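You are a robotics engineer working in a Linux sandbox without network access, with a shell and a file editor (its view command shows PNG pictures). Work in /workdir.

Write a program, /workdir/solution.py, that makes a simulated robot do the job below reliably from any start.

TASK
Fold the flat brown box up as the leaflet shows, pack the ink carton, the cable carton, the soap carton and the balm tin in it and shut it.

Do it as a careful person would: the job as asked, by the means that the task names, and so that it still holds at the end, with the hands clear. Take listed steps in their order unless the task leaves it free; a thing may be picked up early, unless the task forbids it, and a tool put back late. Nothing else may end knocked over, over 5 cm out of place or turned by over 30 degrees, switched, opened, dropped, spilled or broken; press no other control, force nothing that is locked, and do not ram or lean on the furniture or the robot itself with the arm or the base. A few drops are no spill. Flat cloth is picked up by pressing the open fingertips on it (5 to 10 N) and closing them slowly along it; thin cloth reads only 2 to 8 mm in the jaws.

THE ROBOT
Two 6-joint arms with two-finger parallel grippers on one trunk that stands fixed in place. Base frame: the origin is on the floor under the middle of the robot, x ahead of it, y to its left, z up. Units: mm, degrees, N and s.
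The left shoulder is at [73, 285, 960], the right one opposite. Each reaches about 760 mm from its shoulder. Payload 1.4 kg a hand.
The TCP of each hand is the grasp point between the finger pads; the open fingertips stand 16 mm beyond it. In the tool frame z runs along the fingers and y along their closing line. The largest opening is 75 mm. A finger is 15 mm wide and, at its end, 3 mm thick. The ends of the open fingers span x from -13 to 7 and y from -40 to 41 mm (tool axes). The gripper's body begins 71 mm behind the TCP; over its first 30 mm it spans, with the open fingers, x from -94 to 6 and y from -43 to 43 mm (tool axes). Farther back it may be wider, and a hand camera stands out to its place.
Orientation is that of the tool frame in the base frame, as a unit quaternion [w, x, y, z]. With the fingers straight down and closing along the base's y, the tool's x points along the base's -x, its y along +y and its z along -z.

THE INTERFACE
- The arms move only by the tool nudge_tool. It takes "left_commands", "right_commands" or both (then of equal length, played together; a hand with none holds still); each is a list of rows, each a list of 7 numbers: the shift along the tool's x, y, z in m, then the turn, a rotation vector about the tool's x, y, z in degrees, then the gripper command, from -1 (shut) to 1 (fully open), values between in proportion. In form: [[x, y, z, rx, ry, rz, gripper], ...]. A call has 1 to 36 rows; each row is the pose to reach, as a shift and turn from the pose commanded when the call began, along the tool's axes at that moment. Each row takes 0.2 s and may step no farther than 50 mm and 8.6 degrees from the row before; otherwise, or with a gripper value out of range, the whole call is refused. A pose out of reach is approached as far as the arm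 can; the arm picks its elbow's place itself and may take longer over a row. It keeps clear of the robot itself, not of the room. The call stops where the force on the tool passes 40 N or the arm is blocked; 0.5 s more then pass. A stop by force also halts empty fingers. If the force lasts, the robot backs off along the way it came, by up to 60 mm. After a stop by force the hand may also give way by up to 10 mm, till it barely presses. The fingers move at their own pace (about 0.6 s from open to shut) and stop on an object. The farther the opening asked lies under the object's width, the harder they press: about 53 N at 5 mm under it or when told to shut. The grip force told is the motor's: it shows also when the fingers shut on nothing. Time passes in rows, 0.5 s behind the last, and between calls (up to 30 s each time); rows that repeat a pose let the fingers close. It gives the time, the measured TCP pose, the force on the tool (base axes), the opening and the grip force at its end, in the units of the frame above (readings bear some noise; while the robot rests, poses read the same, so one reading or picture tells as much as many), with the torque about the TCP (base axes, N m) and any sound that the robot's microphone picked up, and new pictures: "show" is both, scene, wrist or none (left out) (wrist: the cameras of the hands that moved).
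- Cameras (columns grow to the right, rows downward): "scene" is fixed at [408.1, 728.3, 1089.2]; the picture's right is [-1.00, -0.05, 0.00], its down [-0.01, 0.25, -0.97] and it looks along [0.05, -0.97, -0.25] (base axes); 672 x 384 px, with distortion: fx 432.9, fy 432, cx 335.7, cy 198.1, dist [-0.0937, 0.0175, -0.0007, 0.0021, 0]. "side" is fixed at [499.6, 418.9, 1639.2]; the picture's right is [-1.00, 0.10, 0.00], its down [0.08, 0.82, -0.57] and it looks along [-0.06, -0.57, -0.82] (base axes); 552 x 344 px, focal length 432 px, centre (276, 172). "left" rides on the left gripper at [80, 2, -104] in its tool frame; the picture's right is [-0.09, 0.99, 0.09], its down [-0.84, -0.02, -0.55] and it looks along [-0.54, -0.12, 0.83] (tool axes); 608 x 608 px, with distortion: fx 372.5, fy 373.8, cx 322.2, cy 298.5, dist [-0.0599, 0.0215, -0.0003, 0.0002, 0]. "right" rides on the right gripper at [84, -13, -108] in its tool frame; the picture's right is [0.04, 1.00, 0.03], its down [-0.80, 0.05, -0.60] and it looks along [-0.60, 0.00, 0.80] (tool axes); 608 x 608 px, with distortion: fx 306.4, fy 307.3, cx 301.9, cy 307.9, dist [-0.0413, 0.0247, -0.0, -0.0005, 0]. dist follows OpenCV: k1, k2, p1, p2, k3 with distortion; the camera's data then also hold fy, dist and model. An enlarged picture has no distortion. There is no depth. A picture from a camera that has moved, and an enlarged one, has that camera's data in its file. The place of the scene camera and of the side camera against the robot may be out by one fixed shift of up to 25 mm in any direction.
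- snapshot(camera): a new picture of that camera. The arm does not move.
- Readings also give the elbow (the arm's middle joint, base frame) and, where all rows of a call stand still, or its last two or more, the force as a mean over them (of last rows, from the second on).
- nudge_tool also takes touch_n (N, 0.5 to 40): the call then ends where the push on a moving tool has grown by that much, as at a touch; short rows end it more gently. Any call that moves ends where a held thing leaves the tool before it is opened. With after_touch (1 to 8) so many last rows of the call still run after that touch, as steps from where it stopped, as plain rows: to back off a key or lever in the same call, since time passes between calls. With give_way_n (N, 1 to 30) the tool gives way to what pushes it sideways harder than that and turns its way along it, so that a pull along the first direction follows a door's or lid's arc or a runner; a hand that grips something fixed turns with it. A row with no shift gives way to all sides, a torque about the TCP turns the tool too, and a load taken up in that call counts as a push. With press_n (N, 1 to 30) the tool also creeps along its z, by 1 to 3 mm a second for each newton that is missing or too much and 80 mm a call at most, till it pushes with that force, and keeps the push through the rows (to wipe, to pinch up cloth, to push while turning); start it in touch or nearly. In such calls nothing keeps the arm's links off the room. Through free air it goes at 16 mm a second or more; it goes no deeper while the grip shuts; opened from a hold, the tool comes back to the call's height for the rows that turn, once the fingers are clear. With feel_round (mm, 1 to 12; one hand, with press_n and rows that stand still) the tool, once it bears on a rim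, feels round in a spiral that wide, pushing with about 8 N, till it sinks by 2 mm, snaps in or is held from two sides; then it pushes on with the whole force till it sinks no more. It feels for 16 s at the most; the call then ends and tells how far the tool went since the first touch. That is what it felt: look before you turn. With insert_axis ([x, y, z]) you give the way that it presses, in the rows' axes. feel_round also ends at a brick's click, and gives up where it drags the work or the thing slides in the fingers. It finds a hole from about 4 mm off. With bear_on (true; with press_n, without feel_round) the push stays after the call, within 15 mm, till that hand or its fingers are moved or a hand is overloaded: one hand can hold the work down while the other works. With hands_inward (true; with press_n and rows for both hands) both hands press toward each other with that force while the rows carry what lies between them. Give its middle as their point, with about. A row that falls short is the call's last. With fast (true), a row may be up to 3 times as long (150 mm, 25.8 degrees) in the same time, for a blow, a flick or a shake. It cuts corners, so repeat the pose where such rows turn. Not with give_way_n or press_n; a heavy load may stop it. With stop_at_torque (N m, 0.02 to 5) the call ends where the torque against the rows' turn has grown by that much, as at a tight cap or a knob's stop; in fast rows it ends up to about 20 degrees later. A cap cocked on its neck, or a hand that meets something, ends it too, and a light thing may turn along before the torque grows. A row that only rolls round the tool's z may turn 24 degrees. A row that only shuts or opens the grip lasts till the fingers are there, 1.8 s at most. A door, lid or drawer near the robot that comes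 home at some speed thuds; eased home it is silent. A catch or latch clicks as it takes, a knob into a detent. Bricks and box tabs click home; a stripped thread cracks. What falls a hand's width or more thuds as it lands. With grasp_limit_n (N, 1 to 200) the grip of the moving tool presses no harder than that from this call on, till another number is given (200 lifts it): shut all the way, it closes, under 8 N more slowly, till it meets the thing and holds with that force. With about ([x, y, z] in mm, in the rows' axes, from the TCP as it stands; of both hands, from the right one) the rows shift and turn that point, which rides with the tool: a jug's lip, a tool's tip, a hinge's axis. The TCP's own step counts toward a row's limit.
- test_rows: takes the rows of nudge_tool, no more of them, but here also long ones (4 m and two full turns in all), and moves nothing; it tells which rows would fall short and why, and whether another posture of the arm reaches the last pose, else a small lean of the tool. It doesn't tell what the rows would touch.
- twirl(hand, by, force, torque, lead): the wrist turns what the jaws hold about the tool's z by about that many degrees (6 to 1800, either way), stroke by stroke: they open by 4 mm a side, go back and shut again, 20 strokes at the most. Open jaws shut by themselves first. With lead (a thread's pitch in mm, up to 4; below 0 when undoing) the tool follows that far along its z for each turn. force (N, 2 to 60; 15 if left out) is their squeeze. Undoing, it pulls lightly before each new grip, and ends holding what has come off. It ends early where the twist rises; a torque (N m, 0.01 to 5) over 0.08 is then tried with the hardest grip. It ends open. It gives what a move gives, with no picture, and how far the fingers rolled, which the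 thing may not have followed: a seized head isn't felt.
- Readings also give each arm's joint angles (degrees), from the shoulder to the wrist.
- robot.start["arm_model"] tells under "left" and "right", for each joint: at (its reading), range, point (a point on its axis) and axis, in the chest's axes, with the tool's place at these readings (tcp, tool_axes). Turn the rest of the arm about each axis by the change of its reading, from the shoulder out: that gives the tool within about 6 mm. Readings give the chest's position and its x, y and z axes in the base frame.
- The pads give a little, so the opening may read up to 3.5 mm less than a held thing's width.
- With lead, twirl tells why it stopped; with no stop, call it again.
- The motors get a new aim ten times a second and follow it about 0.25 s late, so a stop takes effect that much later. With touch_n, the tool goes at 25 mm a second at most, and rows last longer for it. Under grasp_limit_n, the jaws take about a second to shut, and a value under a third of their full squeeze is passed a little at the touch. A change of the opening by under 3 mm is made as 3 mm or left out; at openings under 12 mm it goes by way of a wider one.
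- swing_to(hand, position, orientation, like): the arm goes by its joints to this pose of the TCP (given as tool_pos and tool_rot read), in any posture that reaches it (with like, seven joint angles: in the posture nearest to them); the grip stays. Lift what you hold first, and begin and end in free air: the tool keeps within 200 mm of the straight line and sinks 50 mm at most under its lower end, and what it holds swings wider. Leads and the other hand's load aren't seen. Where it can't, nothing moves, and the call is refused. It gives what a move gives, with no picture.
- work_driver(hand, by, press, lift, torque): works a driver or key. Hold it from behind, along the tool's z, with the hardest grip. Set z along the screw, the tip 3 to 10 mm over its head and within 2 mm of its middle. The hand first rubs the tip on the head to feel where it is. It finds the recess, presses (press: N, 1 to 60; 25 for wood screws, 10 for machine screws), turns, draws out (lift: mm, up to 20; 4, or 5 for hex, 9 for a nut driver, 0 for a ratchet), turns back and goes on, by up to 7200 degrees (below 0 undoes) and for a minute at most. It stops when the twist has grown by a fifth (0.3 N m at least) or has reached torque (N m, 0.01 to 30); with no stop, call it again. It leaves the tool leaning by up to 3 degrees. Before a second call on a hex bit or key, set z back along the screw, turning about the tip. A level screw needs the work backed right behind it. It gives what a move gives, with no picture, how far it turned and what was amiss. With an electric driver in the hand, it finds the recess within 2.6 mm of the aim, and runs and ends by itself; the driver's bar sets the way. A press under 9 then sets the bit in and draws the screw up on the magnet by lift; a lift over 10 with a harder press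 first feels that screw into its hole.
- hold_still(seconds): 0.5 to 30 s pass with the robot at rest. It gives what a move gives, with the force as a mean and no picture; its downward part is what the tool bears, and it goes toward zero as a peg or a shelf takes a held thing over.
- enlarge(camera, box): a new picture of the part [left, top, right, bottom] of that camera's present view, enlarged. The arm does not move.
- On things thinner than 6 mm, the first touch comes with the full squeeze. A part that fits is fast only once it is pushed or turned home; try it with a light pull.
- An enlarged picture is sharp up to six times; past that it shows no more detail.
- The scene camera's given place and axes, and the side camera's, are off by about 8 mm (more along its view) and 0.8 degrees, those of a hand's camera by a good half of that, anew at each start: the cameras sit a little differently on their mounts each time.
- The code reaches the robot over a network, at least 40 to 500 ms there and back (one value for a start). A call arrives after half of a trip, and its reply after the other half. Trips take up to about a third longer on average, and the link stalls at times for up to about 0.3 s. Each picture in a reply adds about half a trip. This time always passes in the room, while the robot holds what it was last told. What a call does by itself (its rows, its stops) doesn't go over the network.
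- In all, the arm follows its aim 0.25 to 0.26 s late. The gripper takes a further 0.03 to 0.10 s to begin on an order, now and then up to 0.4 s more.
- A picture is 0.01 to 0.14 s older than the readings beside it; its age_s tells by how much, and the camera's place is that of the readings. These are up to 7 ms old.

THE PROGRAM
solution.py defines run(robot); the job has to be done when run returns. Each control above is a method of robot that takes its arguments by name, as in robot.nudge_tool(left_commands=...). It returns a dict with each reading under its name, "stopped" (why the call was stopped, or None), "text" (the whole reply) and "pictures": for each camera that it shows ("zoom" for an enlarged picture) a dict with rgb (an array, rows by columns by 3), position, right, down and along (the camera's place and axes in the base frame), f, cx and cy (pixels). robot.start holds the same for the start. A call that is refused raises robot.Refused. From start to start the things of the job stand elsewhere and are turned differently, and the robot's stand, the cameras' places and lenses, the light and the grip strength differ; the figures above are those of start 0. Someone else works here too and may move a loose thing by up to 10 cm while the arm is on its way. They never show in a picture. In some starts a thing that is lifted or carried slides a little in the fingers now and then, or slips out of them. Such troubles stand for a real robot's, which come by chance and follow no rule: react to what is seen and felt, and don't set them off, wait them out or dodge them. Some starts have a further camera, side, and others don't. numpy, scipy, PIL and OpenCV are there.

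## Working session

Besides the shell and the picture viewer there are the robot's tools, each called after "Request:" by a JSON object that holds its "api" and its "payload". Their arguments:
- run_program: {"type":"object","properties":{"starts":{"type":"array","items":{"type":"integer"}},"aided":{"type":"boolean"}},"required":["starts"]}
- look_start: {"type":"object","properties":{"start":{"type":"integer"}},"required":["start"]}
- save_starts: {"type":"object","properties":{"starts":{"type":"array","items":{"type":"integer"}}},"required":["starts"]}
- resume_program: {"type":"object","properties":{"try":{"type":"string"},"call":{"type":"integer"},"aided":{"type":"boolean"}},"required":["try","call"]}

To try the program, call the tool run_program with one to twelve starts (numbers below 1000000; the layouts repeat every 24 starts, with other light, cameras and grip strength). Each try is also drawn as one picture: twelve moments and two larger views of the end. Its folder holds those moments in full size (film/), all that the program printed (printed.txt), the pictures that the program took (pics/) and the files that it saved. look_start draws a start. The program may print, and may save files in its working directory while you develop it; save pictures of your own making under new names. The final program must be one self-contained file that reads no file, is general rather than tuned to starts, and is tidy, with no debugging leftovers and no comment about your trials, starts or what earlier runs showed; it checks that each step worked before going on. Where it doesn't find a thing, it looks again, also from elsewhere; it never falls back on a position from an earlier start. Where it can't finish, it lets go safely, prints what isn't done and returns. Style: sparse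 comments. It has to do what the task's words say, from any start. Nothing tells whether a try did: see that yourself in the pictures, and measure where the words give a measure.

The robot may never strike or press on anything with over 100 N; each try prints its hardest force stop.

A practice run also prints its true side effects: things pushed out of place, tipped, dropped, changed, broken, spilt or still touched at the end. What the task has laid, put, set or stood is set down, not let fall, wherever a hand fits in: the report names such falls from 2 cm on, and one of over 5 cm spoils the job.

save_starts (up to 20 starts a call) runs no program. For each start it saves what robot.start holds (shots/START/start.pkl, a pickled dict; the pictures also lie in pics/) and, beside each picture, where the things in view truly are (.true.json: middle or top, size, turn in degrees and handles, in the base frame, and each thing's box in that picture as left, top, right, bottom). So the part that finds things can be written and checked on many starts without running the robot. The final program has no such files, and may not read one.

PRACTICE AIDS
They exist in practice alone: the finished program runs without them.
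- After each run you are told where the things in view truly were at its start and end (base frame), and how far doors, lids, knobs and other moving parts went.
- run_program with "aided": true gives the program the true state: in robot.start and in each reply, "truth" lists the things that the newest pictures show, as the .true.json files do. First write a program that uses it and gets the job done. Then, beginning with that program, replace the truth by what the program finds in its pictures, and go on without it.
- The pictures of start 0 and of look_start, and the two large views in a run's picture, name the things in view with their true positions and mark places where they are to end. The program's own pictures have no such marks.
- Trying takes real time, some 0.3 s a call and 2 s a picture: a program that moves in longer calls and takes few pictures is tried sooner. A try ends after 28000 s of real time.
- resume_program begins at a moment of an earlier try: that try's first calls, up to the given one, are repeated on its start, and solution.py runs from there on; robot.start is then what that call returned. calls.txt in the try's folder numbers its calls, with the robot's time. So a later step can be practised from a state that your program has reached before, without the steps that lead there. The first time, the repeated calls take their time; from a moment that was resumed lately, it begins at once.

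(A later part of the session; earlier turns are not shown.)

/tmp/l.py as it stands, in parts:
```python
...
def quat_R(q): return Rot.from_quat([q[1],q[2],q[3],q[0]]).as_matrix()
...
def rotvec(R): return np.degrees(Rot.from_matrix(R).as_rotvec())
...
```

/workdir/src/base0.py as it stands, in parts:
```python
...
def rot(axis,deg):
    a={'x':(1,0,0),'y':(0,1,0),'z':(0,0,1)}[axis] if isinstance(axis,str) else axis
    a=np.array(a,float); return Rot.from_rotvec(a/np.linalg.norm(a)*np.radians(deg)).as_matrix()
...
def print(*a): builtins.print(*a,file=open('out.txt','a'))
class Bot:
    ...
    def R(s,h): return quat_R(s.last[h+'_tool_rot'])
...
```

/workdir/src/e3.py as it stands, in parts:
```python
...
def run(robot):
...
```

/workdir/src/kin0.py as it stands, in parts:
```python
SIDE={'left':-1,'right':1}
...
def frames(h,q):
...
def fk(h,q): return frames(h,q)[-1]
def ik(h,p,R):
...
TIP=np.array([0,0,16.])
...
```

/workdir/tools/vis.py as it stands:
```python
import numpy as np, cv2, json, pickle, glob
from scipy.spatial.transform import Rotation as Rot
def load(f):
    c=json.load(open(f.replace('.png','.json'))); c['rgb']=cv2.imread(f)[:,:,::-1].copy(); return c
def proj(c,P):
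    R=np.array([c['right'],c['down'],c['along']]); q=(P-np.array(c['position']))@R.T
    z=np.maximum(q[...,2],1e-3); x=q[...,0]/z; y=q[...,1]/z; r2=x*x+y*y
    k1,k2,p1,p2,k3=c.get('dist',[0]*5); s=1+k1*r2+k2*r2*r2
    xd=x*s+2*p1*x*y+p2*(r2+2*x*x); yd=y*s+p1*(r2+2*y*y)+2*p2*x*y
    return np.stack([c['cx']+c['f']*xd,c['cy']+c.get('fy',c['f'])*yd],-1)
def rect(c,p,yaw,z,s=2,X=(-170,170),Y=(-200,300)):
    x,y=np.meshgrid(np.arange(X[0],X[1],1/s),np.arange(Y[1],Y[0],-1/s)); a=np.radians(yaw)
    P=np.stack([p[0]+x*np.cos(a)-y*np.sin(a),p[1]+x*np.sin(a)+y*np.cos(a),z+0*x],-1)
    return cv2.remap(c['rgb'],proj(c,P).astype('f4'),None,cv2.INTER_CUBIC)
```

```bash
cd /workdir; cat > tools/fit0.py <<'E'
import sys; sys.path.insert(0,'/workdir/tools')
from vis import *
exec(open('/workdir/src/base0.py').read()); exec(open('/workdir/src/kin0.py').read()); print=builtins.print
from scipy.optimize import least_squares
from scipy.ndimage import map_coordinates, gaussian_filter1d
HALF=np.array([(0,-172),(37,-172),(39,-175.5),(69,-175.5),(71,-172),(91.5,-172),(91.5,-116.5),(96.5,-116.5),(96.5,-66.5),(99,-66.5),(99,-122),(137,-122),(145,-104),(145,-63),(146.5,-63),(146.5,63),(145,63),(145,101),(137,119),(100,119),(100,66.5),(96.5,66.5),(96.5,116.8),(91.7,116.8),(91.7,122),(104,128),(116,141),(128,159),(135,181),(135,217),(91.7,235),(91.7,239.5),(88,239.5),(76,281),(0,281)])
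SLOT=np.array([(35,-58),(72,-58),(72,-63),(35,-63)])
def segs(H=HALF,S=SLOT):
    a=[(H[i],H[i+1]) for i in range(len(H)-1)]+[(S[i],S[(i+1)%4]) for i in range(4)]
    return a+[(q*[-1,1],p*[-1,1]) for p,q in a]
def samples(sg,step=3):
    P=[];N=[];I=[]
    for i,(p,q) in enumerate(sg):
        L=np.linalg.norm(q-p); n=int(L/step)
        if L<4: continue
        for t in (np.arange(n)+.5)/n: P.append([*(p+(q-p)*t),3]); N.append([(q-p)[1]/L,-(q-p)[0]/L,0]); I.append((i,t))
    return np.array(P),np.array(N),np.array(I)
def moved(c,x):
    c=dict(c); R=Rot.from_rotvec(np.radians(x[3:])).as_matrix()
    for k in('right','down','along'): c[k]=R@c[k]
    c['position']=np.array(c['position'])+x[:3]; return c
def tobox(c,p,yaw):
    c=dict(c); R=rot('z',-yaw)
    for k in('right','down','along'): c[k]=R@c[k]
    c['position']=R@(np.array(c['position'])-p); return c
def feat(c):
    im=cv2.GaussianBlur(c['rgb'].astype('f4'),(0,0),.8)
    return im[...,0]-im[...,2],im.mean(2)
def match(c,ft,P,N,r):
    f,g=ft; u=proj(c,P); T=np.c_[-N[:,1],N[:,0],0*N[:,0]]; t=proj(c,P+T)-u; n=np.c_[t[:,1],-t[:,0]]; n/=np.linalg.norm(n,axis=1)[:,None]+1e-9
    n*=np.sign(((proj(c,P+N)-u)*n).sum(1))[:,None]
    d=(P-c['position']); ok=(u>4).all(1)&(u<np.array(f.shape[::-1])-4).all(1)&(d@c['along']>.55*np.linalg.norm(d,axis=1))
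    s=np.arange(-r-4,r+4.1,1.); q=(u[:,None]+s[None,:,None]*n[:,None]).astype('f4')
    pf=cv2.remap(f,q,None,cv2.INTER_LINEAR,borderMode=cv2.BORDER_REPLICATE)
    m=cv2.remap(c['mask'],q,None,cv2.INTER_NEAREST)>0 if 'mask' in c else np.zeros(pf.shape,bool)
    e=-gaussian_filter1d(pf,1.0,axis=1,order=1); e[m]=0; e[:,:3]=0; e[:,-3:]=0
    k=(e*np.exp(-.5*(s/r/1.2)**2)).argmax(1).clip(1,len(s)-2); i=np.arange(len(k)); a,b_,d=e[i,k-1],e[i,k],e[i,k+1]
    off=s[k]+np.clip(.5*(a-d)/(a-2*b_+d-1e-9),-1,1); ok&=(b_>2.0)&~m[:,len(s)//2]
    return u+off[:,None]*n,n,ok
def fit(c,P,N,rs=(40,25,12,6,3,3)):
    ft=feat(c); x=np.zeros(6)
    for r in rs:
        u,n,ok=match(moved(c,x),ft,P,N,r)
        fn=lambda x:np.r_[((proj(moved(c,x),P[ok])-u[ok])*n[ok]).sum(1),x[:3]/10,x[3:]/3]
        s=least_squares(fn,x,loss='cauchy',f_scale=r/5); x=s.x
    return x,(abs(s.fun[:-6])<1.5).sum(),ok.sum(),(u,n,ok)
def gmask(files):
    m=np.max([cv2.imread(f).max(2) for f in files],0); sd=np.std([cv2.GaussianBlur(cv2.imread(f).astype('f4'),(0,0),1.5)@[-1,0,1] for f in files],0)
    return cv2.dilate((sd<4).astype('u1'),np.ones((13,13),'u1'))
def draw(c,sg=None):
    im=c['rgb'][:,:,::-1].copy(); P,_,_=samples(sg or segs(),2)
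    for u,p in zip(proj(c,P),P):
        d=p-c['position']
        if d@c['along']>.5*np.linalg.norm(d): cv2.circle(im,(int(round(u[0])),int(round(u[1]))),0,(0,255,0),-1)
    return im
E
cat > /tmp/a.py <<'E'
exec(open('tools/fit0.py').read())
P,N,I=samples(segs()); out=[]; ims=[]
for run,p,yaw in(('008_start19',(431,29,741),-87),('008_start7',(395,-65,735.7),-97)):
    L=pickle.load(open(f'runs/{run}/log.pkl','rb'))
    for h in SIDE:
        fs=sorted(glob.glob(f'runs/{run}/pics/*_{h}.png'))[1:]; es=[e for e in L[1:] if h in e['pictures']]; M=gmask(fs); o=[]
        for f,e in zip(fs,es):
            c=tobox(load(f),p,yaw); c['mask']=M; x,a,b,_=fit(c,P,N); o.append(f'{a}/{b}')
            out.append(dict(run=run,h=h,f=f,e=e,x=x,a=a,b=b,p=p,yaw=yaw,mask=M))
            if len(out)%28==1: ims.append(draw(moved(c,x)))
        print(run,h,*o)
pickle.dump(out,open('/tmp/fits.pkl','wb'))
cv2.imwrite('/tmp/m.png',np.vstack([np.hstack(ims[:3]),np.hstack(ims[3:6])]))
E
time python3 /tmp/a.py
```

```text
008_start19 left 378/418 431/467 474/525 447/516 396/463 384/430 380/454 435/480 328/356 327/353 401/447 321/351 366/413 363/420 376/440 252/265 303/359 312/360 359/402 358/404 311/343 410/474 355/383 405/471 393/459 399/439 176/207 438/496 290/323 299/329 303/364 255/295 302/338 286/318 287/319 284/318 287/320 283/317 290/321 286/318 287/319 291/321
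008_start19 right 267/292 311/372 415/479 433/518 390/469 361/463 448/497 269/297 257/269 255/274 328/388 436/518 373/466 417/512 397/479 359/382 389/445 380/481 476/538 470/526 433/514 306/358 332/378 254/265 240/258 202/245 274/340 423/491 305/352 283/373 332/373 356/427 318/367 299/352 290/339 291/339 293/343 291/340 281/329 291/339 294/338 295/345
008_start7 left 344/371 417/458 445/527 350/412 332/390 394/436 254/319 476/541 305/343 297/334 380/424 289/326 379/429 339/409 357/413 222/239 273/320 272/292 294/326 252/296 334/393 194/231 252/272 344/417 316/365 250/273 446/491 359/392 234/270 244/275 273/322 347/439 272/303 266/299 268/300 267/299 266/300 265/299 269/300 267/300 266/299 270/303
008_start7 right 428/499 345/429 414/492 368/457 362/432 413/506 373/422 279/320 318/361 293/335 407/467 433/517 363/435 303/340 294/323 459/520 354/428 376/416 302/349 311/363 201/231 288/318 276/313 308/324 313/333 271/305 299/339 309/358 255/323 227/290 363/411 339/394 261/303 260/299 257/297 252/294 258/294 260/297 241/279 250/290 258/294 256/293
real	0m20.212s
user	0m17.623s
sys	0m1.538s
```

View /tmp/m.png

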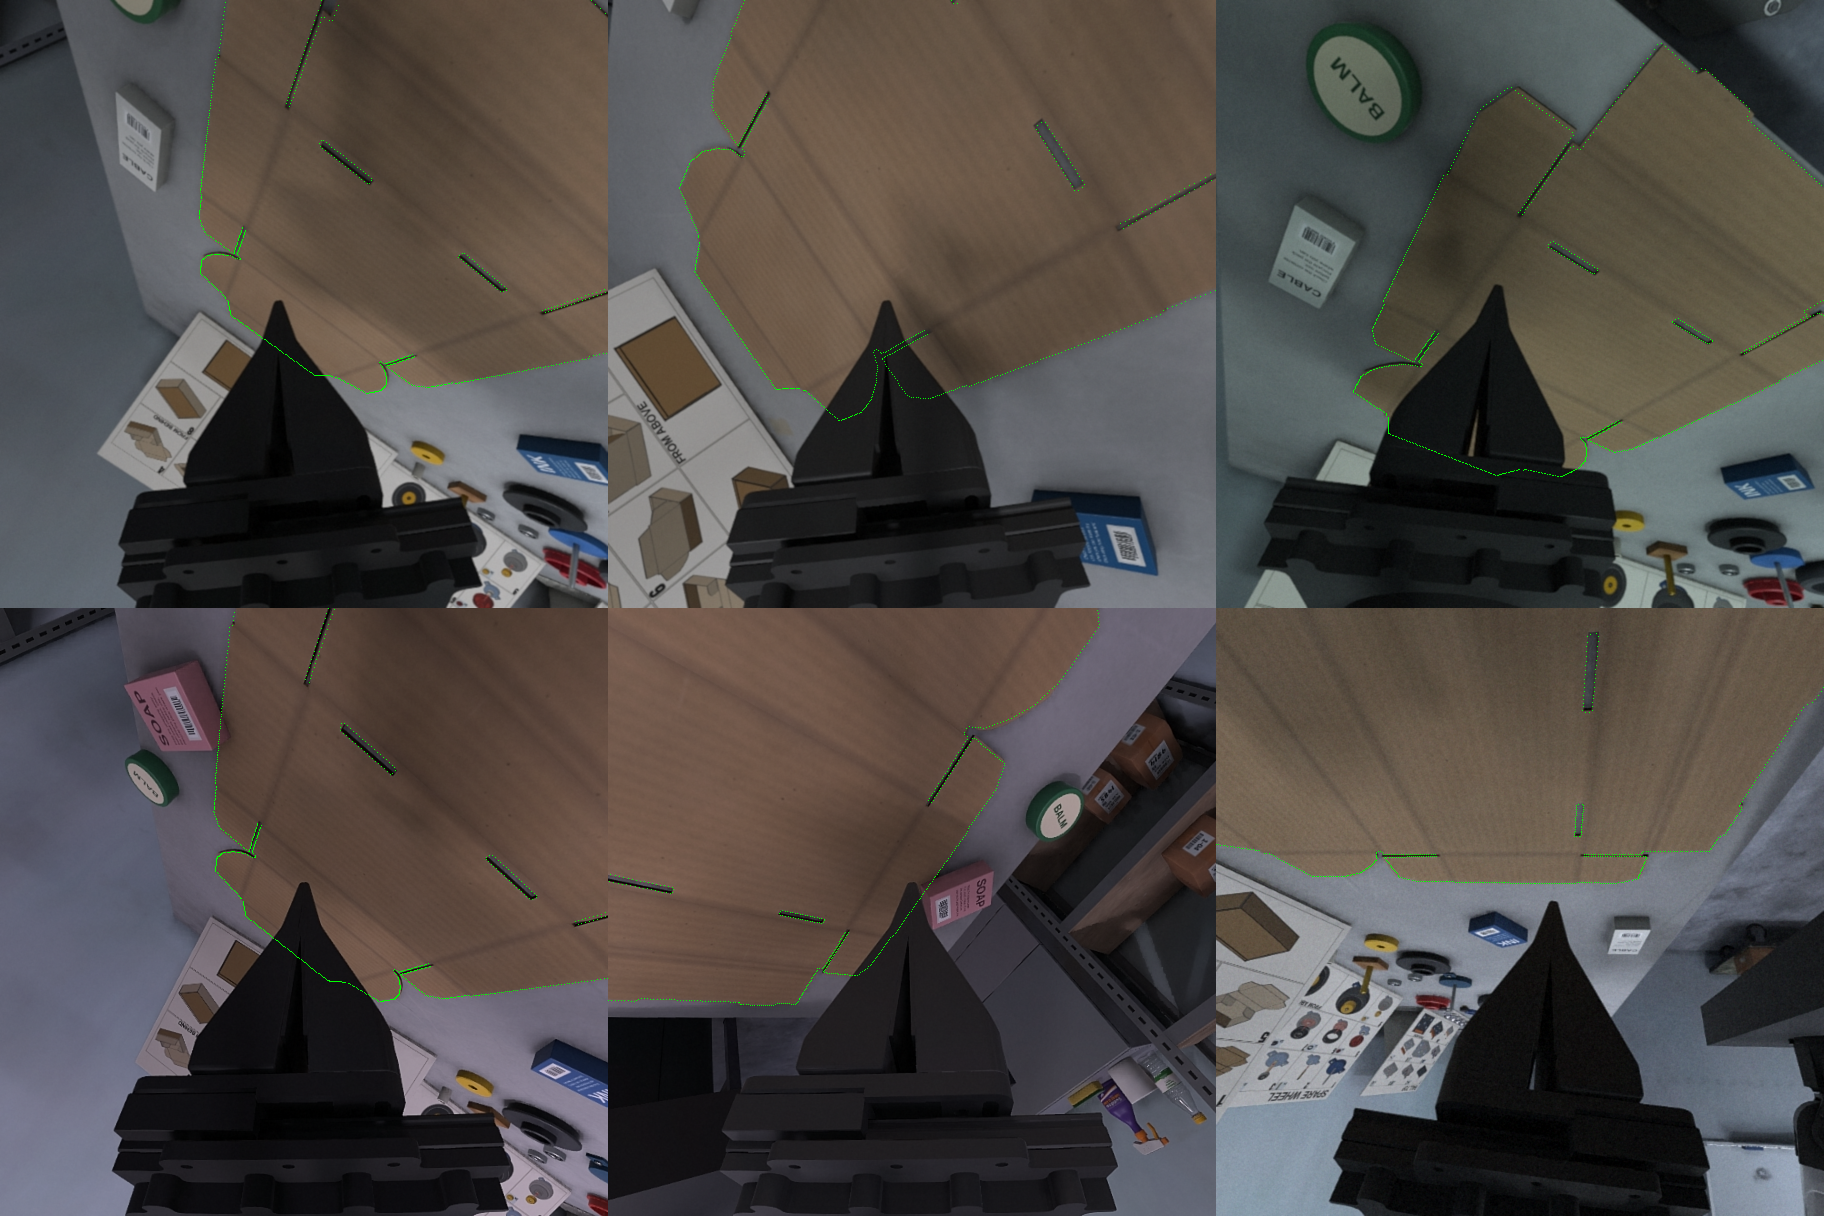

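```bash
cd /workdir; cat > /tmp/b.py <<'E'
exec(open('tools/fit0.py').read())
out=pickle.load(open('/tmp/fits.pkl','rb')); s=3.6; X=(0,160);Y=(-185,290)
x,y=np.meshgrid(np.arange(X[0],X[1],1/s),np.arange(Y[1],Y[0],-1/s)); A=0;W=0
for o in out:
    if o['e']['tag']!='free': continue
    c=moved(tobox(load(o['f']),o['p'],o['yaw']),o['x'])
    for m in(1,-1):
        P=np.stack([m*x,y,3+0*x],-1); u=proj(c,P).astype('f4'); d=P-c['position']; r=np.linalg.norm(d,axis=-1)
        w=cv2.remap(1-o['mask'],u,None,cv2.INTER_NEAREST)*(d@c['along']>.5*r)*(-d[...,2]/r)**2/r**4
        A=A+cv2.remap(c['rgb'],u,None,cv2.INTER_CUBIC)*w[...,None]; W=W+w
im=np.clip(A/W[...,None]*1.6,0,255).astype('u1')[:,:,::-1].copy()
for p in np.r_[HALF,SLOT]: cv2.circle(im,(int(round(p[0]*s)),int(round((Y[1]-p[1])*s))),2,(0,255,0),-1)
im=cv2.rotate(im,cv2.ROTATE_90_CLOCKWISE)
for v in range(-180,290,20): cv2.putText(im,f'|{v}',(int((v-Y[0])*s)-2,10),0,.35,(0,0,0))
for v in range(20,160,20): cv2.putText(im,f'_{v}',(0,int(v*s)),0,.35,(0,0,0))
cv2.imwrite('/tmp/m.png',im)
g=im.astype(float).mean(2)
pr=gaussian_filter1d(g[:100].mean(0),4); print('creases y',[round(i/s+Y[0],1) for i in range(30,len(pr)-30) if pr[i]==pr[i-15:i+15].min() and pr[i]<min(pr[i-25],pr[i+25])-4])
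for a,b in((-40,40),(140,220)):
    pr=gaussian_filter1d(g[:,int((a-Y[0])*s):int((b-Y[0])*s)].mean(1),3); print('crease x',(300+pr[300:400].argmin())/s)
P,N,I=samples(segs()); n=len(segs())//2; res=[]
for o in out:
    if o['e']['tag']!='free': continue
    c=moved(tobox(load(o['f']),o['p'],o['yaw']),o['x']); c['mask']=o['mask']; u,nn,ok=match(c,feat(c),P,N,5)
    sc=((proj(c,P+N)-proj(c,P))*nn).sum(1); ok&=sc>.9
    res.append(np.c_[I[:,0]%n,np.where(I[:,0]<n,I[:,1],1-I[:,1]),((u-proj(c,P))*nn).sum(1)/(sc+1e-9)][ok])
res=np.vstack(res)
for i in range(n):
    r=res[res[:,0]==i]
    if len(r)>20 and (r[:,1]>.5).any(): print(segs()[i][0],segs()[i][1],round(np.median(r[r[:,1]<=.5,2]),1),round(np.median(r[r[:,1]>.5,2]),1),end=' ; ')
E
python3 /tmp/b.py
```

```text
creases y [-67.8, 65.3, 115.8, 184.4, 239.7]
crease x 96.11111111111111
crease x 92.22222222222221
[   0. -172.] [  37. -172.] 0.0 0.1 ; [  39.  -175.5] [  69.  -175.5] -0.4 -0.4 ; [  71. -172.] [  91.5 -172. ] 0.1 0.1 ; [  91.5 -172. ] [  91.5 -116.5] 0.0 1.5 ; [  96.5 -116.5] [ 96.5 -66.5] 0.5 0.4 ; [ 99.  -66.5] [  99. -122.] -0.6 -0.5 ; [  99. -122.] [ 137. -122.] 1.7 1.7 ; [ 137. -122.] [ 145. -104.] -1.3 -0.8 ; [ 145. -104.] [145. -63.] -0.6 -0.5 ; [146.5 -63. ] [146.5  63. ] -0.0 0.1 ; [145.  63.] [145. 101.] -0.1 -0.1 ; [145. 101.] [137. 119.] -0.4 -0.8 ; [137. 119.] [100. 119.] 1.6 1.6 ; [100. 119.] [100.   66.5] -0.1 0.0 ; [96.5 66.5] [ 96.5 116.8] -0.1 -0.1 ; [ 91.7 122. ] [104. 128.] 0.7 1.1 ; [104. 128.] [116. 141.] 1.8 2.0 ; [116. 141.] [128. 159.] 2.0 1.6 ; [128. 159.] [135. 181.] 2.1 1.1 ; [135. 181.] [135. 217.] -0.5 -0.5 ; [135. 217.] [ 91.7 235. ] -0.5 -0.8 ; [ 88.  239.5] [ 76. 281.] 0.1 0.2 ; [ 76. 281.] [  0. 281.] -0.0 0.2 ; [ 35 -58] [ 72 -58] 0.2 0.2 ; [ 72 -63] [ 35 -63] 0.2 0.2 ; 
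```

View /tmp/m.png

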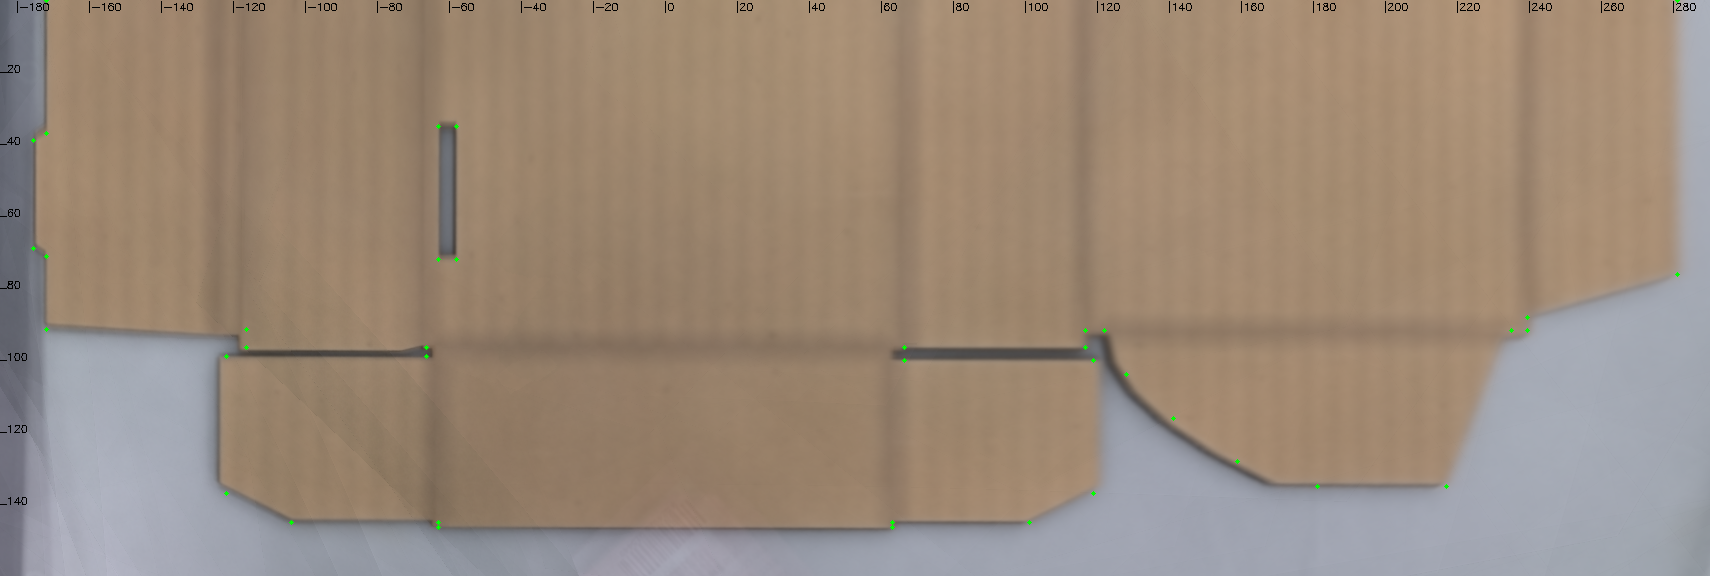

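```bash
cd /workdir; python3 - <<'E'
import re
s=open('tools/fit0.py').read()
s=re.sub(r"HALF=np.array\(.*\n","HALF=np.array([(0,-170.9),(36.5,-170.9),(39,-174),(68.5,-174),(71,-170.9),(90.7,-170.9),(93.5,-117.5),(97.3,-117.5),(97.3,-72),(96,-64),(99.5,-64),(99.5,-122.5),(134.5,-122.5),(144.5,-102.5),(144.5,-63.5),(146.5,-63.5),(146.5,63.5),(144.6,63.5),(144.6,102.3),(134.6,122.2),(99.7,122.2),(99.7,64),(96.4,64),(96.4,117.5),(93,117.5),(93,123.5),(104,128),(117,140),(128,157),(134.5,170),(134.5,218),(95,233.5),(93.2,240.5),(88,240.5),(76.2,281.5),(0,281.5)])\n",s)
s=re.sub(r"SLOT=np.array\(.*\n","SLOT=np.array([(35,-57),(71.5,-57),(71.5,-61.7),(35,-61.7)])\n",s)
open('tools/fit0.py','w').write(s)
E
python3 /tmp/a.py | cut -c1-150; python3 /tmp/b.py
cat > /tmp/c.py <<'E'
exec(open('tools/fit0.py').read())
np.set_printoptions(precision=2)
out=pickle.load(open('/tmp/fits.pkl','rb'))
def gtorque(h,q):
    m=SIDE[h]; fr=frames(h,q)
    ax=[m*fr[0][1][:,2],fr[1][1][:,1],fr[2][1][:,1],fr[3][1][:,1],m*fr[4][1][:,0],m*fr[5][1][:,2]]
    pt=[f[0] for f in fr[:5]]+[fr[4][0]]
    ms=[(1,1.47,[0,0,130]),(2,.98,[-54,0,122]),(3,.47,[0,0,55]),(4,.4,[0,0,0]),(5,.75,[-44,0,-95])]
    return np.array([sum(np.cross((fr[k][0]+fr[k][1]@c-pt[j])/1000,[0,0,-9.81*w])@ax[j] for k,w,c in ms if k>=j) for j in range(6)])
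if __name__=='__main__':
 for run in('008_start19','008_start7'):
  for h in SIDE:
    O=[o for o in out if o['run']==run and o['h']==h]; D=[]; qp=None
    for o in O:
        e=o['e']; c=load(o['f']); q=np.delete(e[h+'_joint angles'],2); p=np.array(e[h+'_tool_pos']);R=quat_R(e[h+'_tool_rot']); q=ik(h,p,R)
        Rc=np.array([c['right'],c['down'],c['along']]).T; t=moved(tobox(c,o['p'],o['yaw']),o['x']); B=rot('z',o['yaw'])
        err=ik(h,*e['cmd'][h])-q
        D.append(dict(q=q,mp=R.T@(c['position']-p),mR=R.T@Rc,p=B@t['position']+o['p'],R=B@np.array([t['right'],t['down'],t['along']]).T,g=gtorque(h,q),s=np.sign(q-qp) if qp is not None else np.sign(err),err=err,tag=e['tag'],F=e[h+'_wrist_force'])); qp=q
    pickle.dump(D,open(f'/tmp/D_{run}_{h}.pkl','wb'))
    Df=[d for d in D if d['tag']=='free']
    def res(x,D,mode):
        r=[]
        for d in D:
            dq=x[:6].copy()
            if mode>0: dq+=x[12:18]*d['g']
            if mode>1: dq+=x[18:24]*np.tanh(d['g']/.05)+x[24:30]*d['s']
            p,R=fk(h,d['q']+dq); mR=Rot.from_rotvec(np.radians(x[9:12])).as_matrix()@d['mR']; mp=d['mp']+x[6:9]
            Rt=d['R']@mR.T; pt=d['p']-Rt@mp
            r.append(np.r_[pt-p-x[30:33],rotvec(Rt@R.T)*3])
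        return np.array(r)
    print(run,h,'raw',res(np.zeros(33),Df,0).mean(0),res(np.zeros(33),Df,0).std(0))
    for mode in(0,1,2):
        s=least_squares(lambda x:np.r_[res(x,Df,mode).ravel(),x/np.r_[[3]*6,[4]*3,[1]*3,[2]*18,[1]*3]],np.zeros(33),loss='soft_l1'); x=s.x
        print('  mode',mode,'rms',res(x,Df,mode).std(0),'off',x[:6],'cam',x[6:12],'base',x[30:])
    print('   flex',x[12:18],'lash',x[18:24],'dir',x[24:30])
    E=np.array([d['err'] for d in Df]);S=np.array([d['s'] for d in Df]);G=np.array([d['g'] for d in Df])
    o=[]
    for j in range(6):
        A=np.c_[S[:,j],G[:,j]]; k=np.linalg.lstsq(A,E[:,j],rcond=1e-3)[0]; o.append(np.r_[k,(E[:,j]-A@k).std()])
    print('   fric',*o)
    if run=='008_start19' and h=='right':
        for d,r in zip(D[-10:],res(x,D[-10:],2)): print('     ',d['F'],r,d['err'])
E
python3 /tmp/c.py
```

```text
008_start19 left 415/418 464/467 522/528 514/516 460/461 425/427 450/454 472/473 359/359 354/355 444/444 355/355 399/405 418/419 441/441 260/260 368/3
008_start19 right 295/296 374/375 481/481 513/516 470/471 456/458 496/496 291/292 275/277 274/277 392/393 521/527 461/462 503/514 475/482 376/380 445/
008_start7 left 373/373 448/457 518/534 403/404 385/386 419/434 319/324 539/541 344/345 334/336 411/416 330/330 415/423 397/413 405/420 233/235 326/32
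008_start7 right 499/507 431/433 494/496 456/461 429/434 498/507 411/420 319/326 362/365 340/343 460/471 507/513 429/436 319/329 306/316 517/520 432/4
creases y [-66.7, 66.7, 116.9, 240.6]
crease x 96.11111111111111
crease x 91.94444444444444
[   0.  -170.9] [  36.5 -170.9] -0.0 -0.0 ; [  39. -174.] [  68.5 -174. ] -0.1 -0.1 ; [  71.  -170.9] [  90.7 -170.9] -0.0 -0.0 ; [  90.7 -170.9] [  93.5 -117.5] 0.1 0.3 ; [  97.3 -117.5] [ 97.3 -72. ] 0.1 0.0 ; [ 97.3 -72. ] [ 96. -64.] 0.0 0.2 ; [ 99.5 -64. ] [  99.5 -122.5] -0.3 -0.2 ; [  99.5 -122.5] [ 134.5 -122.5] 0.1 0.1 ; [ 134.5 -122.5] [ 144.5 -102.5] -0.1 -0.0 ; [ 144.5 -102.5] [144.5 -63.5] -0.0 -0.0 ; [146.5 -63.5] [146.5  63.5] -0.1 0.0 ; [144.6  63.5] [144.6 102.3] 0.1 0.1 ; [144.6 102.3] [134.6 122.2] -0.1 -0.1 ; [134.6 122.2] [ 99.7 122.2] -0.2 -0.3 ; [ 99.7 122.2] [99.7 64. ] -0.2 -0.2 ; [96.4 64. ] [ 96.4 117.5] -0.1 -0.1 ; [ 93.  117.5] [ 93.  123.5] 0.0 -0.0 ; [ 93.  123.5] [104. 128.] 0.3 0.3 ; [104. 128.] [117. 140.] 0.7 0.2 ; [117. 140.] [128. 157.] 0.0 -0.1 ; [128. 157.] [134.5 170. ] -0.3 -0.4 ; [134.5 170. ] [134.5 218. ] -0.3 -0.3 ; [134.5 218. ] [ 95.  233.5] -0.0 -0.1 ; [ 95.  233.5] [ 93.2 240.5] -0.5 -0.7 ; [ 88.  240.5] [ 76.2 281.5] -0.2 -0.2 ; [ 76.2 281.5] [  0.  281.5] 0.4 0.7 ; [ 35. -57.] [ 71.5 -57. ] 0.1 0.1 ; [ 71.5 -61.7] [ 35.  -61.7] 0.1 0.1 ; 008_start19 left raw [ -4.37  -4.08   5.26   3.3  -13.1   -3.69] [3.49 3.39 3.85 2.84 1.29 1.77]
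  mode 0 rms [0.81 1.12 1.12 0.32 0.54 0.51] off [ 0.23 -0.37  0.74 -3.66  2.14 -1.66] cam [ 3.41 -0.11 -4.9  -0.42  0.13  0.21] base [-12.68  -6.15   1.84]
  mode 1 rms [0.77 1.06 1.02 0.36 0.45 0.5 ] off [ 0.23 -1.47  0.73 -3.42  2.13 -1.66] cam [ 3.39 -0.01 -4.1  -0.4   0.15  0.2 ] base [-12.27  -6.28   0.27]
  mode 2 rms [0.46 0.56 0.96 0.37 0.37 0.34] off [ 0.26 -0.64  0.11 -3.49  2.15 -1.63] cam [ 3.28 -0.02 -4.85 -0.4   0.11  0.19] base [-13.51  -5.56   0.72]
   flex [ 0.    0.06  0.05  0.25 -0.59  0.  ] lash [ 0.   -0.28  0.05  0.06  0.18  0.  ] dir [-0.16 -0.06 -0.01  0.02 -0.03 -0.08]
   fric [0.05 0.   0.12] [0.18 0.   0.19] [ 0.1  -0.01  0.27] [ 0.44 -0.06  0.23] [ 0.54 -0.45  0.15] [0.53 0.   0.19]
008_start19 right raw [-1.11 -9.12  1.76 -7.85  3.71 -0.37] [2.72 3.61 3.48 0.97 1.73 0.65]
  mode 0 rms [0.83 1.05 0.73 0.42 0.49 0.39] off [0.41 0.12 0.11 2.54 1.24 0.26] cam [ 4.85  0.64 -5.77  0.34 -0.26 -0.05] base [10.31  0.06 -0.79]
  mode 1 rms [0.75 1.06 0.61 0.41 0.36 0.39] off [ 0.33  0.32 -1.35  2.5   1.23  0.19] cam [ 4.83  0.52 -4.5   0.32 -0.2  -0.05] base [ 9.33  0.02 -0.22]
  mode 2 rms [0.55 0.65 0.53 0.38 0.34 0.35] off [ 0.34  0.35 -1.06  2.41  1.25  0.2 ] cam [ 4.76  0.41 -5.18  0.33 -0.22 -0.05] base [ 8.92 -0.47 -0.22]
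   flex [ 0.   -0.01  0.23  0.32 -0.21  0.  ] lash [ 0.    0.15 -0.45  0.15  0.07 -0.  ] dir [-0.12 -0.04  0.02  0.01 -0.05 -0.05]
   fric [0.06 0.   0.12] [ 0.28 -0.    0.18] [0.09 0.01 0.32] [ 0.45 -0.27  0.32] [ 0.47 -0.71  0.12] [0.52 0.   0.27]
      [-1.2, -1.3, 1.9] [ 0.4  -0.06  0.49  0.28  0.08  0.12] [-0.07  0.31  0.14 -0.71  0.45  0.21]
      [0.8, 0.5, 2.7] [ 1.42 -1.98 -0.06  0.01  0.23 -0.31] [-0.06  0.33  0.07 -0.55  0.42  0.24]
      [-1.3, -0.1, 2.6] [ 0.37 -0.63  0.08  0.04  0.25  0.01] [-0.12  0.3   0.04 -0.5   0.4   0.18]
      [-0.6, -0.2, 6.4] [ 0.89 -2.01  0.48 -0.27  0.44 -0.46] [-0.11  0.39  0.23 -0.9   0.35  0.33]
      [-5.3, -3.7, 10.0] [-0.87  0.68  0.79 -0.03  0.1   0.78] [-0.14  0.53  0.39 -1.3  -0.25  0.27]
      [-0.1, 6.5, 12.0] [-0.36  1.29  1.4   0.61 -0.11  0.77] [-0.52  0.49  0.53 -0.61  0.09 -0.44]
      [-6.4, -6.6, 9.4] [ 0.5  -1.34  0.47 -0.47 -0.08  0.09] [ 0.03  0.57  0.24 -2.02 -0.87  0.91]
      [1.1, 5.4, 8.6] [-0.02  0.55  1.2  -0.02 -0.22  0.65] [-0.32  0.46  0.41 -1.32 -1.01  0.2 ]
      [-8.4, -4.4, 10.3] [-0.83  0.36  0.48  0.14  0.27  0.25] [-0.32  0.54  0.46 -2.11 -0.45 -0.12]
      [2.9, 4.1, 8.6] [-0.29  0.93  1.11 -0.19 -0.54  0.67] [-0.02  0.29  0.72 -0.51 -1.01  0.59]
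008_start7 left raw [ 3.11 -2.92  0.41 -2.75 -3.14 -4.45] [5.27 6.38 3.25 1.65 2.45 1.13]
  mode 0 rms [0.78 1.18 1.26 0.52 0.51 0.59] off [-0.57 -0.05  0.35 -0.99 -0.98 -2.19] cam [-7.81  1.89  1.97  0.11 -0.47 -0.05] base [-3.3  -1.7   0.29]
  mode 1 rms [0.82 1.05 1.21 0.56 0.34 0.58] off [-0.57 -0.8   0.25 -0.96 -0.99 -2.19] cam [-7.68  1.98  3.05  0.11 -0.46 -0.07] base [-3.12 -1.6  -0.26]
  mode 2 rms [0.48 0.68 1.12 0.54 0.36 0.45] off [-0.53 -0.46 -0.07 -0.98 -1.   -2.18] cam [-7.98  2.03  2.63  0.1  -0.48 -0.1 ] base [-3.99 -0.84 -0.04]
   flex [ 0.    0.06  0.03  0.32 -0.48 -0.  ] lash [ 0.   -0.2  -0.03  0.07  0.2   0.  ] dir [-0.13 -0.09  0.01 -0.    0.02 -0.02]
   fric [0.07 0.   0.12] [ 0.26 -0.    0.24] [ 0.1  -0.    0.43] [ 0.39 -0.09  0.45] [ 0.48 -0.2   0.14] [ 0.38 -0.    0.16]
008_start7 right raw [  0.97  -7.85  -4.32  -1.    12.2  -13.26] [4.39 5.02 4.14 4.13 4.32 2.33]
  mode 0 rms [0.96 0.97 1.3  0.55 0.56 0.73] off [-0.37 -0.06  1.25  2.25 -0.89  4.69] cam [ 0.5   3.2   0.4   0.24 -0.18 -0.07] base [16.79 -3.3   0.09]
  mode 1 rms [0.76 1.08 1.12 0.53 0.43 0.72] off [-0.48  0.04 -0.24  2.29 -0.88  4.58] cam [ 0.49  2.89  0.82  0.27 -0.15 -0.07] base [15.33 -3.11  0.26]
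  mode 2 rms [0.58 0.63 1.16 0.42 0.37 0.58] off [-0.39  0.19 -0.33  2.32 -0.83  4.68] cam [ 0.52  2.74  0.51  0.25 -0.16 -0.06] base [14.95 -3.76  0.29]
   flex [-0.   -0.    0.25  0.16 -0.94  0.  ] lash [ 0.    0.08 -0.14  0.02  0.02  0.  ] dir [-0.16 -0.05 -0.01 -0.04 -0.06 -0.09]
   fric [0.04 0.   0.14] [ 0.26 -0.    0.19] [ 0.1  -0.01  0.28] [ 0.37 -0.09  0.27] [ 0.47 -0.75  0.13] [0.53 0.   0.19]
```

```bash
cd /workdir
cat > /tmp/d.py <<'E'
exec(open('tools/fit0.py').read())
CAL={}
for run in('008_start19','008_start7'):
  for h in SIDE:
    Df=[d for d in pickle.load(open(f'/tmp/D_{run}_{h}.pkl','rb')) if d['tag']=='free']
    def res(x):
        r=[]
        for d in Df:
            p,R=fk(h,d['q']+x[:6]-np.array([.14,.06,0,0,.04,.07])*d['s']); mR=Rot.from_rotvec(np.radians(x[12:15])).as_matrix()@d['mR']; mp=d['mp']+x[9:12]
            Rt=d['R']@mR.T; r.append(np.r_[d['p']-Rt@mp-p-x[6:9],rotvec(Rt@R.T)*3])
        return np.r_[np.ravel(r),x/np.r_[1,1,1,3,3,3,15,15,15,4,4,4,.5,.5,.5]]
    x=least_squares(res,np.zeros(15),loss='soft_l1').x; CAL.setdefault(int(run[9:]),{})[h]=[round(float(v),2) for v in x]
    print(run,h,x,res(x)[:-15].reshape(-1,6).std(0))
    for d in pickle.load(open(f'/tmp/D_{run}_{h}.pkl','rb'))[-9:-4]:
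        p,R=fk(h,d['q']+x[:6]); print('    ',p+x[6:9]+R@TIP,d['F'])
open('src/cal.py','w').write(f'CAL={CAL}\n')
E
python3 /tmp/d.py
```

```text
008_start19 left [  0.1   0.2   0.4  -3.9   2.1  -1.9 -14.8  -6.    4.2   3.3  -0.5  -4.7  -0.4   0.1   0.1] [0.6 0.7 1.  0.3 0.5 0.4]
     [426.2  79.7 753.6] [-0.2, 0.0, 2.5]
     [425.6  80.1 747.7] [0.6, -1.6, 2.0]
     [425.7  79.9 746.3] [-1.3, 0.0, 4.0]
     [426.1  81.3 745.4] [-2.0, 0.7, 9.4]
     [425.1  78.7 745.4] [-6.0, 5.4, 10.6]
008_start19 right [ 0.5  0.2 -0.2  2.8  1.3  0.3 10.6 -0.9 -2.7  4.9  0.6 -7.   0.3 -0.3 -0. ] [0.6 0.6 0.6 0.4 0.4 0.4]
     [434.4 -38.3 750.3] [0.8, 0.5, 2.7]
     [434.1 -38.  746. ] [-1.3, -0.1, 2.6]
     [434.1 -38.3 744.3] [-0.6, -0.2, 6.4]
     [435.  -39.7 743.3] [-5.3, -3.7, 10.0]
     [435.7 -41.2 743.4] [-0.1, 6.5, 12.0]
008_start7 left [-0.7  0.4  0.  -1.1 -1.  -2.2 -5.1 -1.3  1.7 -8.1  2.   1.8  0.1 -0.5 -0. ] [0.6 0.8 1.1 0.5 0.5 0.5]
     [401.2  -7.1 742.9] [-1.5, -0.3, 3.2]
     [400.8  -7.4 740.3] [1.0, -1.7, 5.2]
     [400.7  -6.8 739.4] [-2.0, 0.8, 11.5]
     [400.6  -6.4 738.6] [-4.0, 0.6, 15.8]
     [399.9  -7.6 738.5] [-6.7, 6.2, 16.0]
008_start7 right [-0.2  0.1  1.1  2.3 -0.8  4.8 16.6 -4.5  0.1  0.5  3.1  0.3  0.2 -0.2 -0. ] [0.8 0.6 1.3 0.5 0.5 0.6]
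     [ 385.2 -134.6  741.5] [-0.4, -1.4, 3.2]
     [ 384.9 -135.6  739.5] [-3.2, -2.0, 8.3]
     [ 385.3 -136.9  738.5] [-6.0, -3.1, 15.1]
     [ 385.1 -137.4  737.8] [-6.2, -0.9, 22.5]
     [ 385.3 -138.4  737.9] [-3.0, 6.1, 21.8]
```

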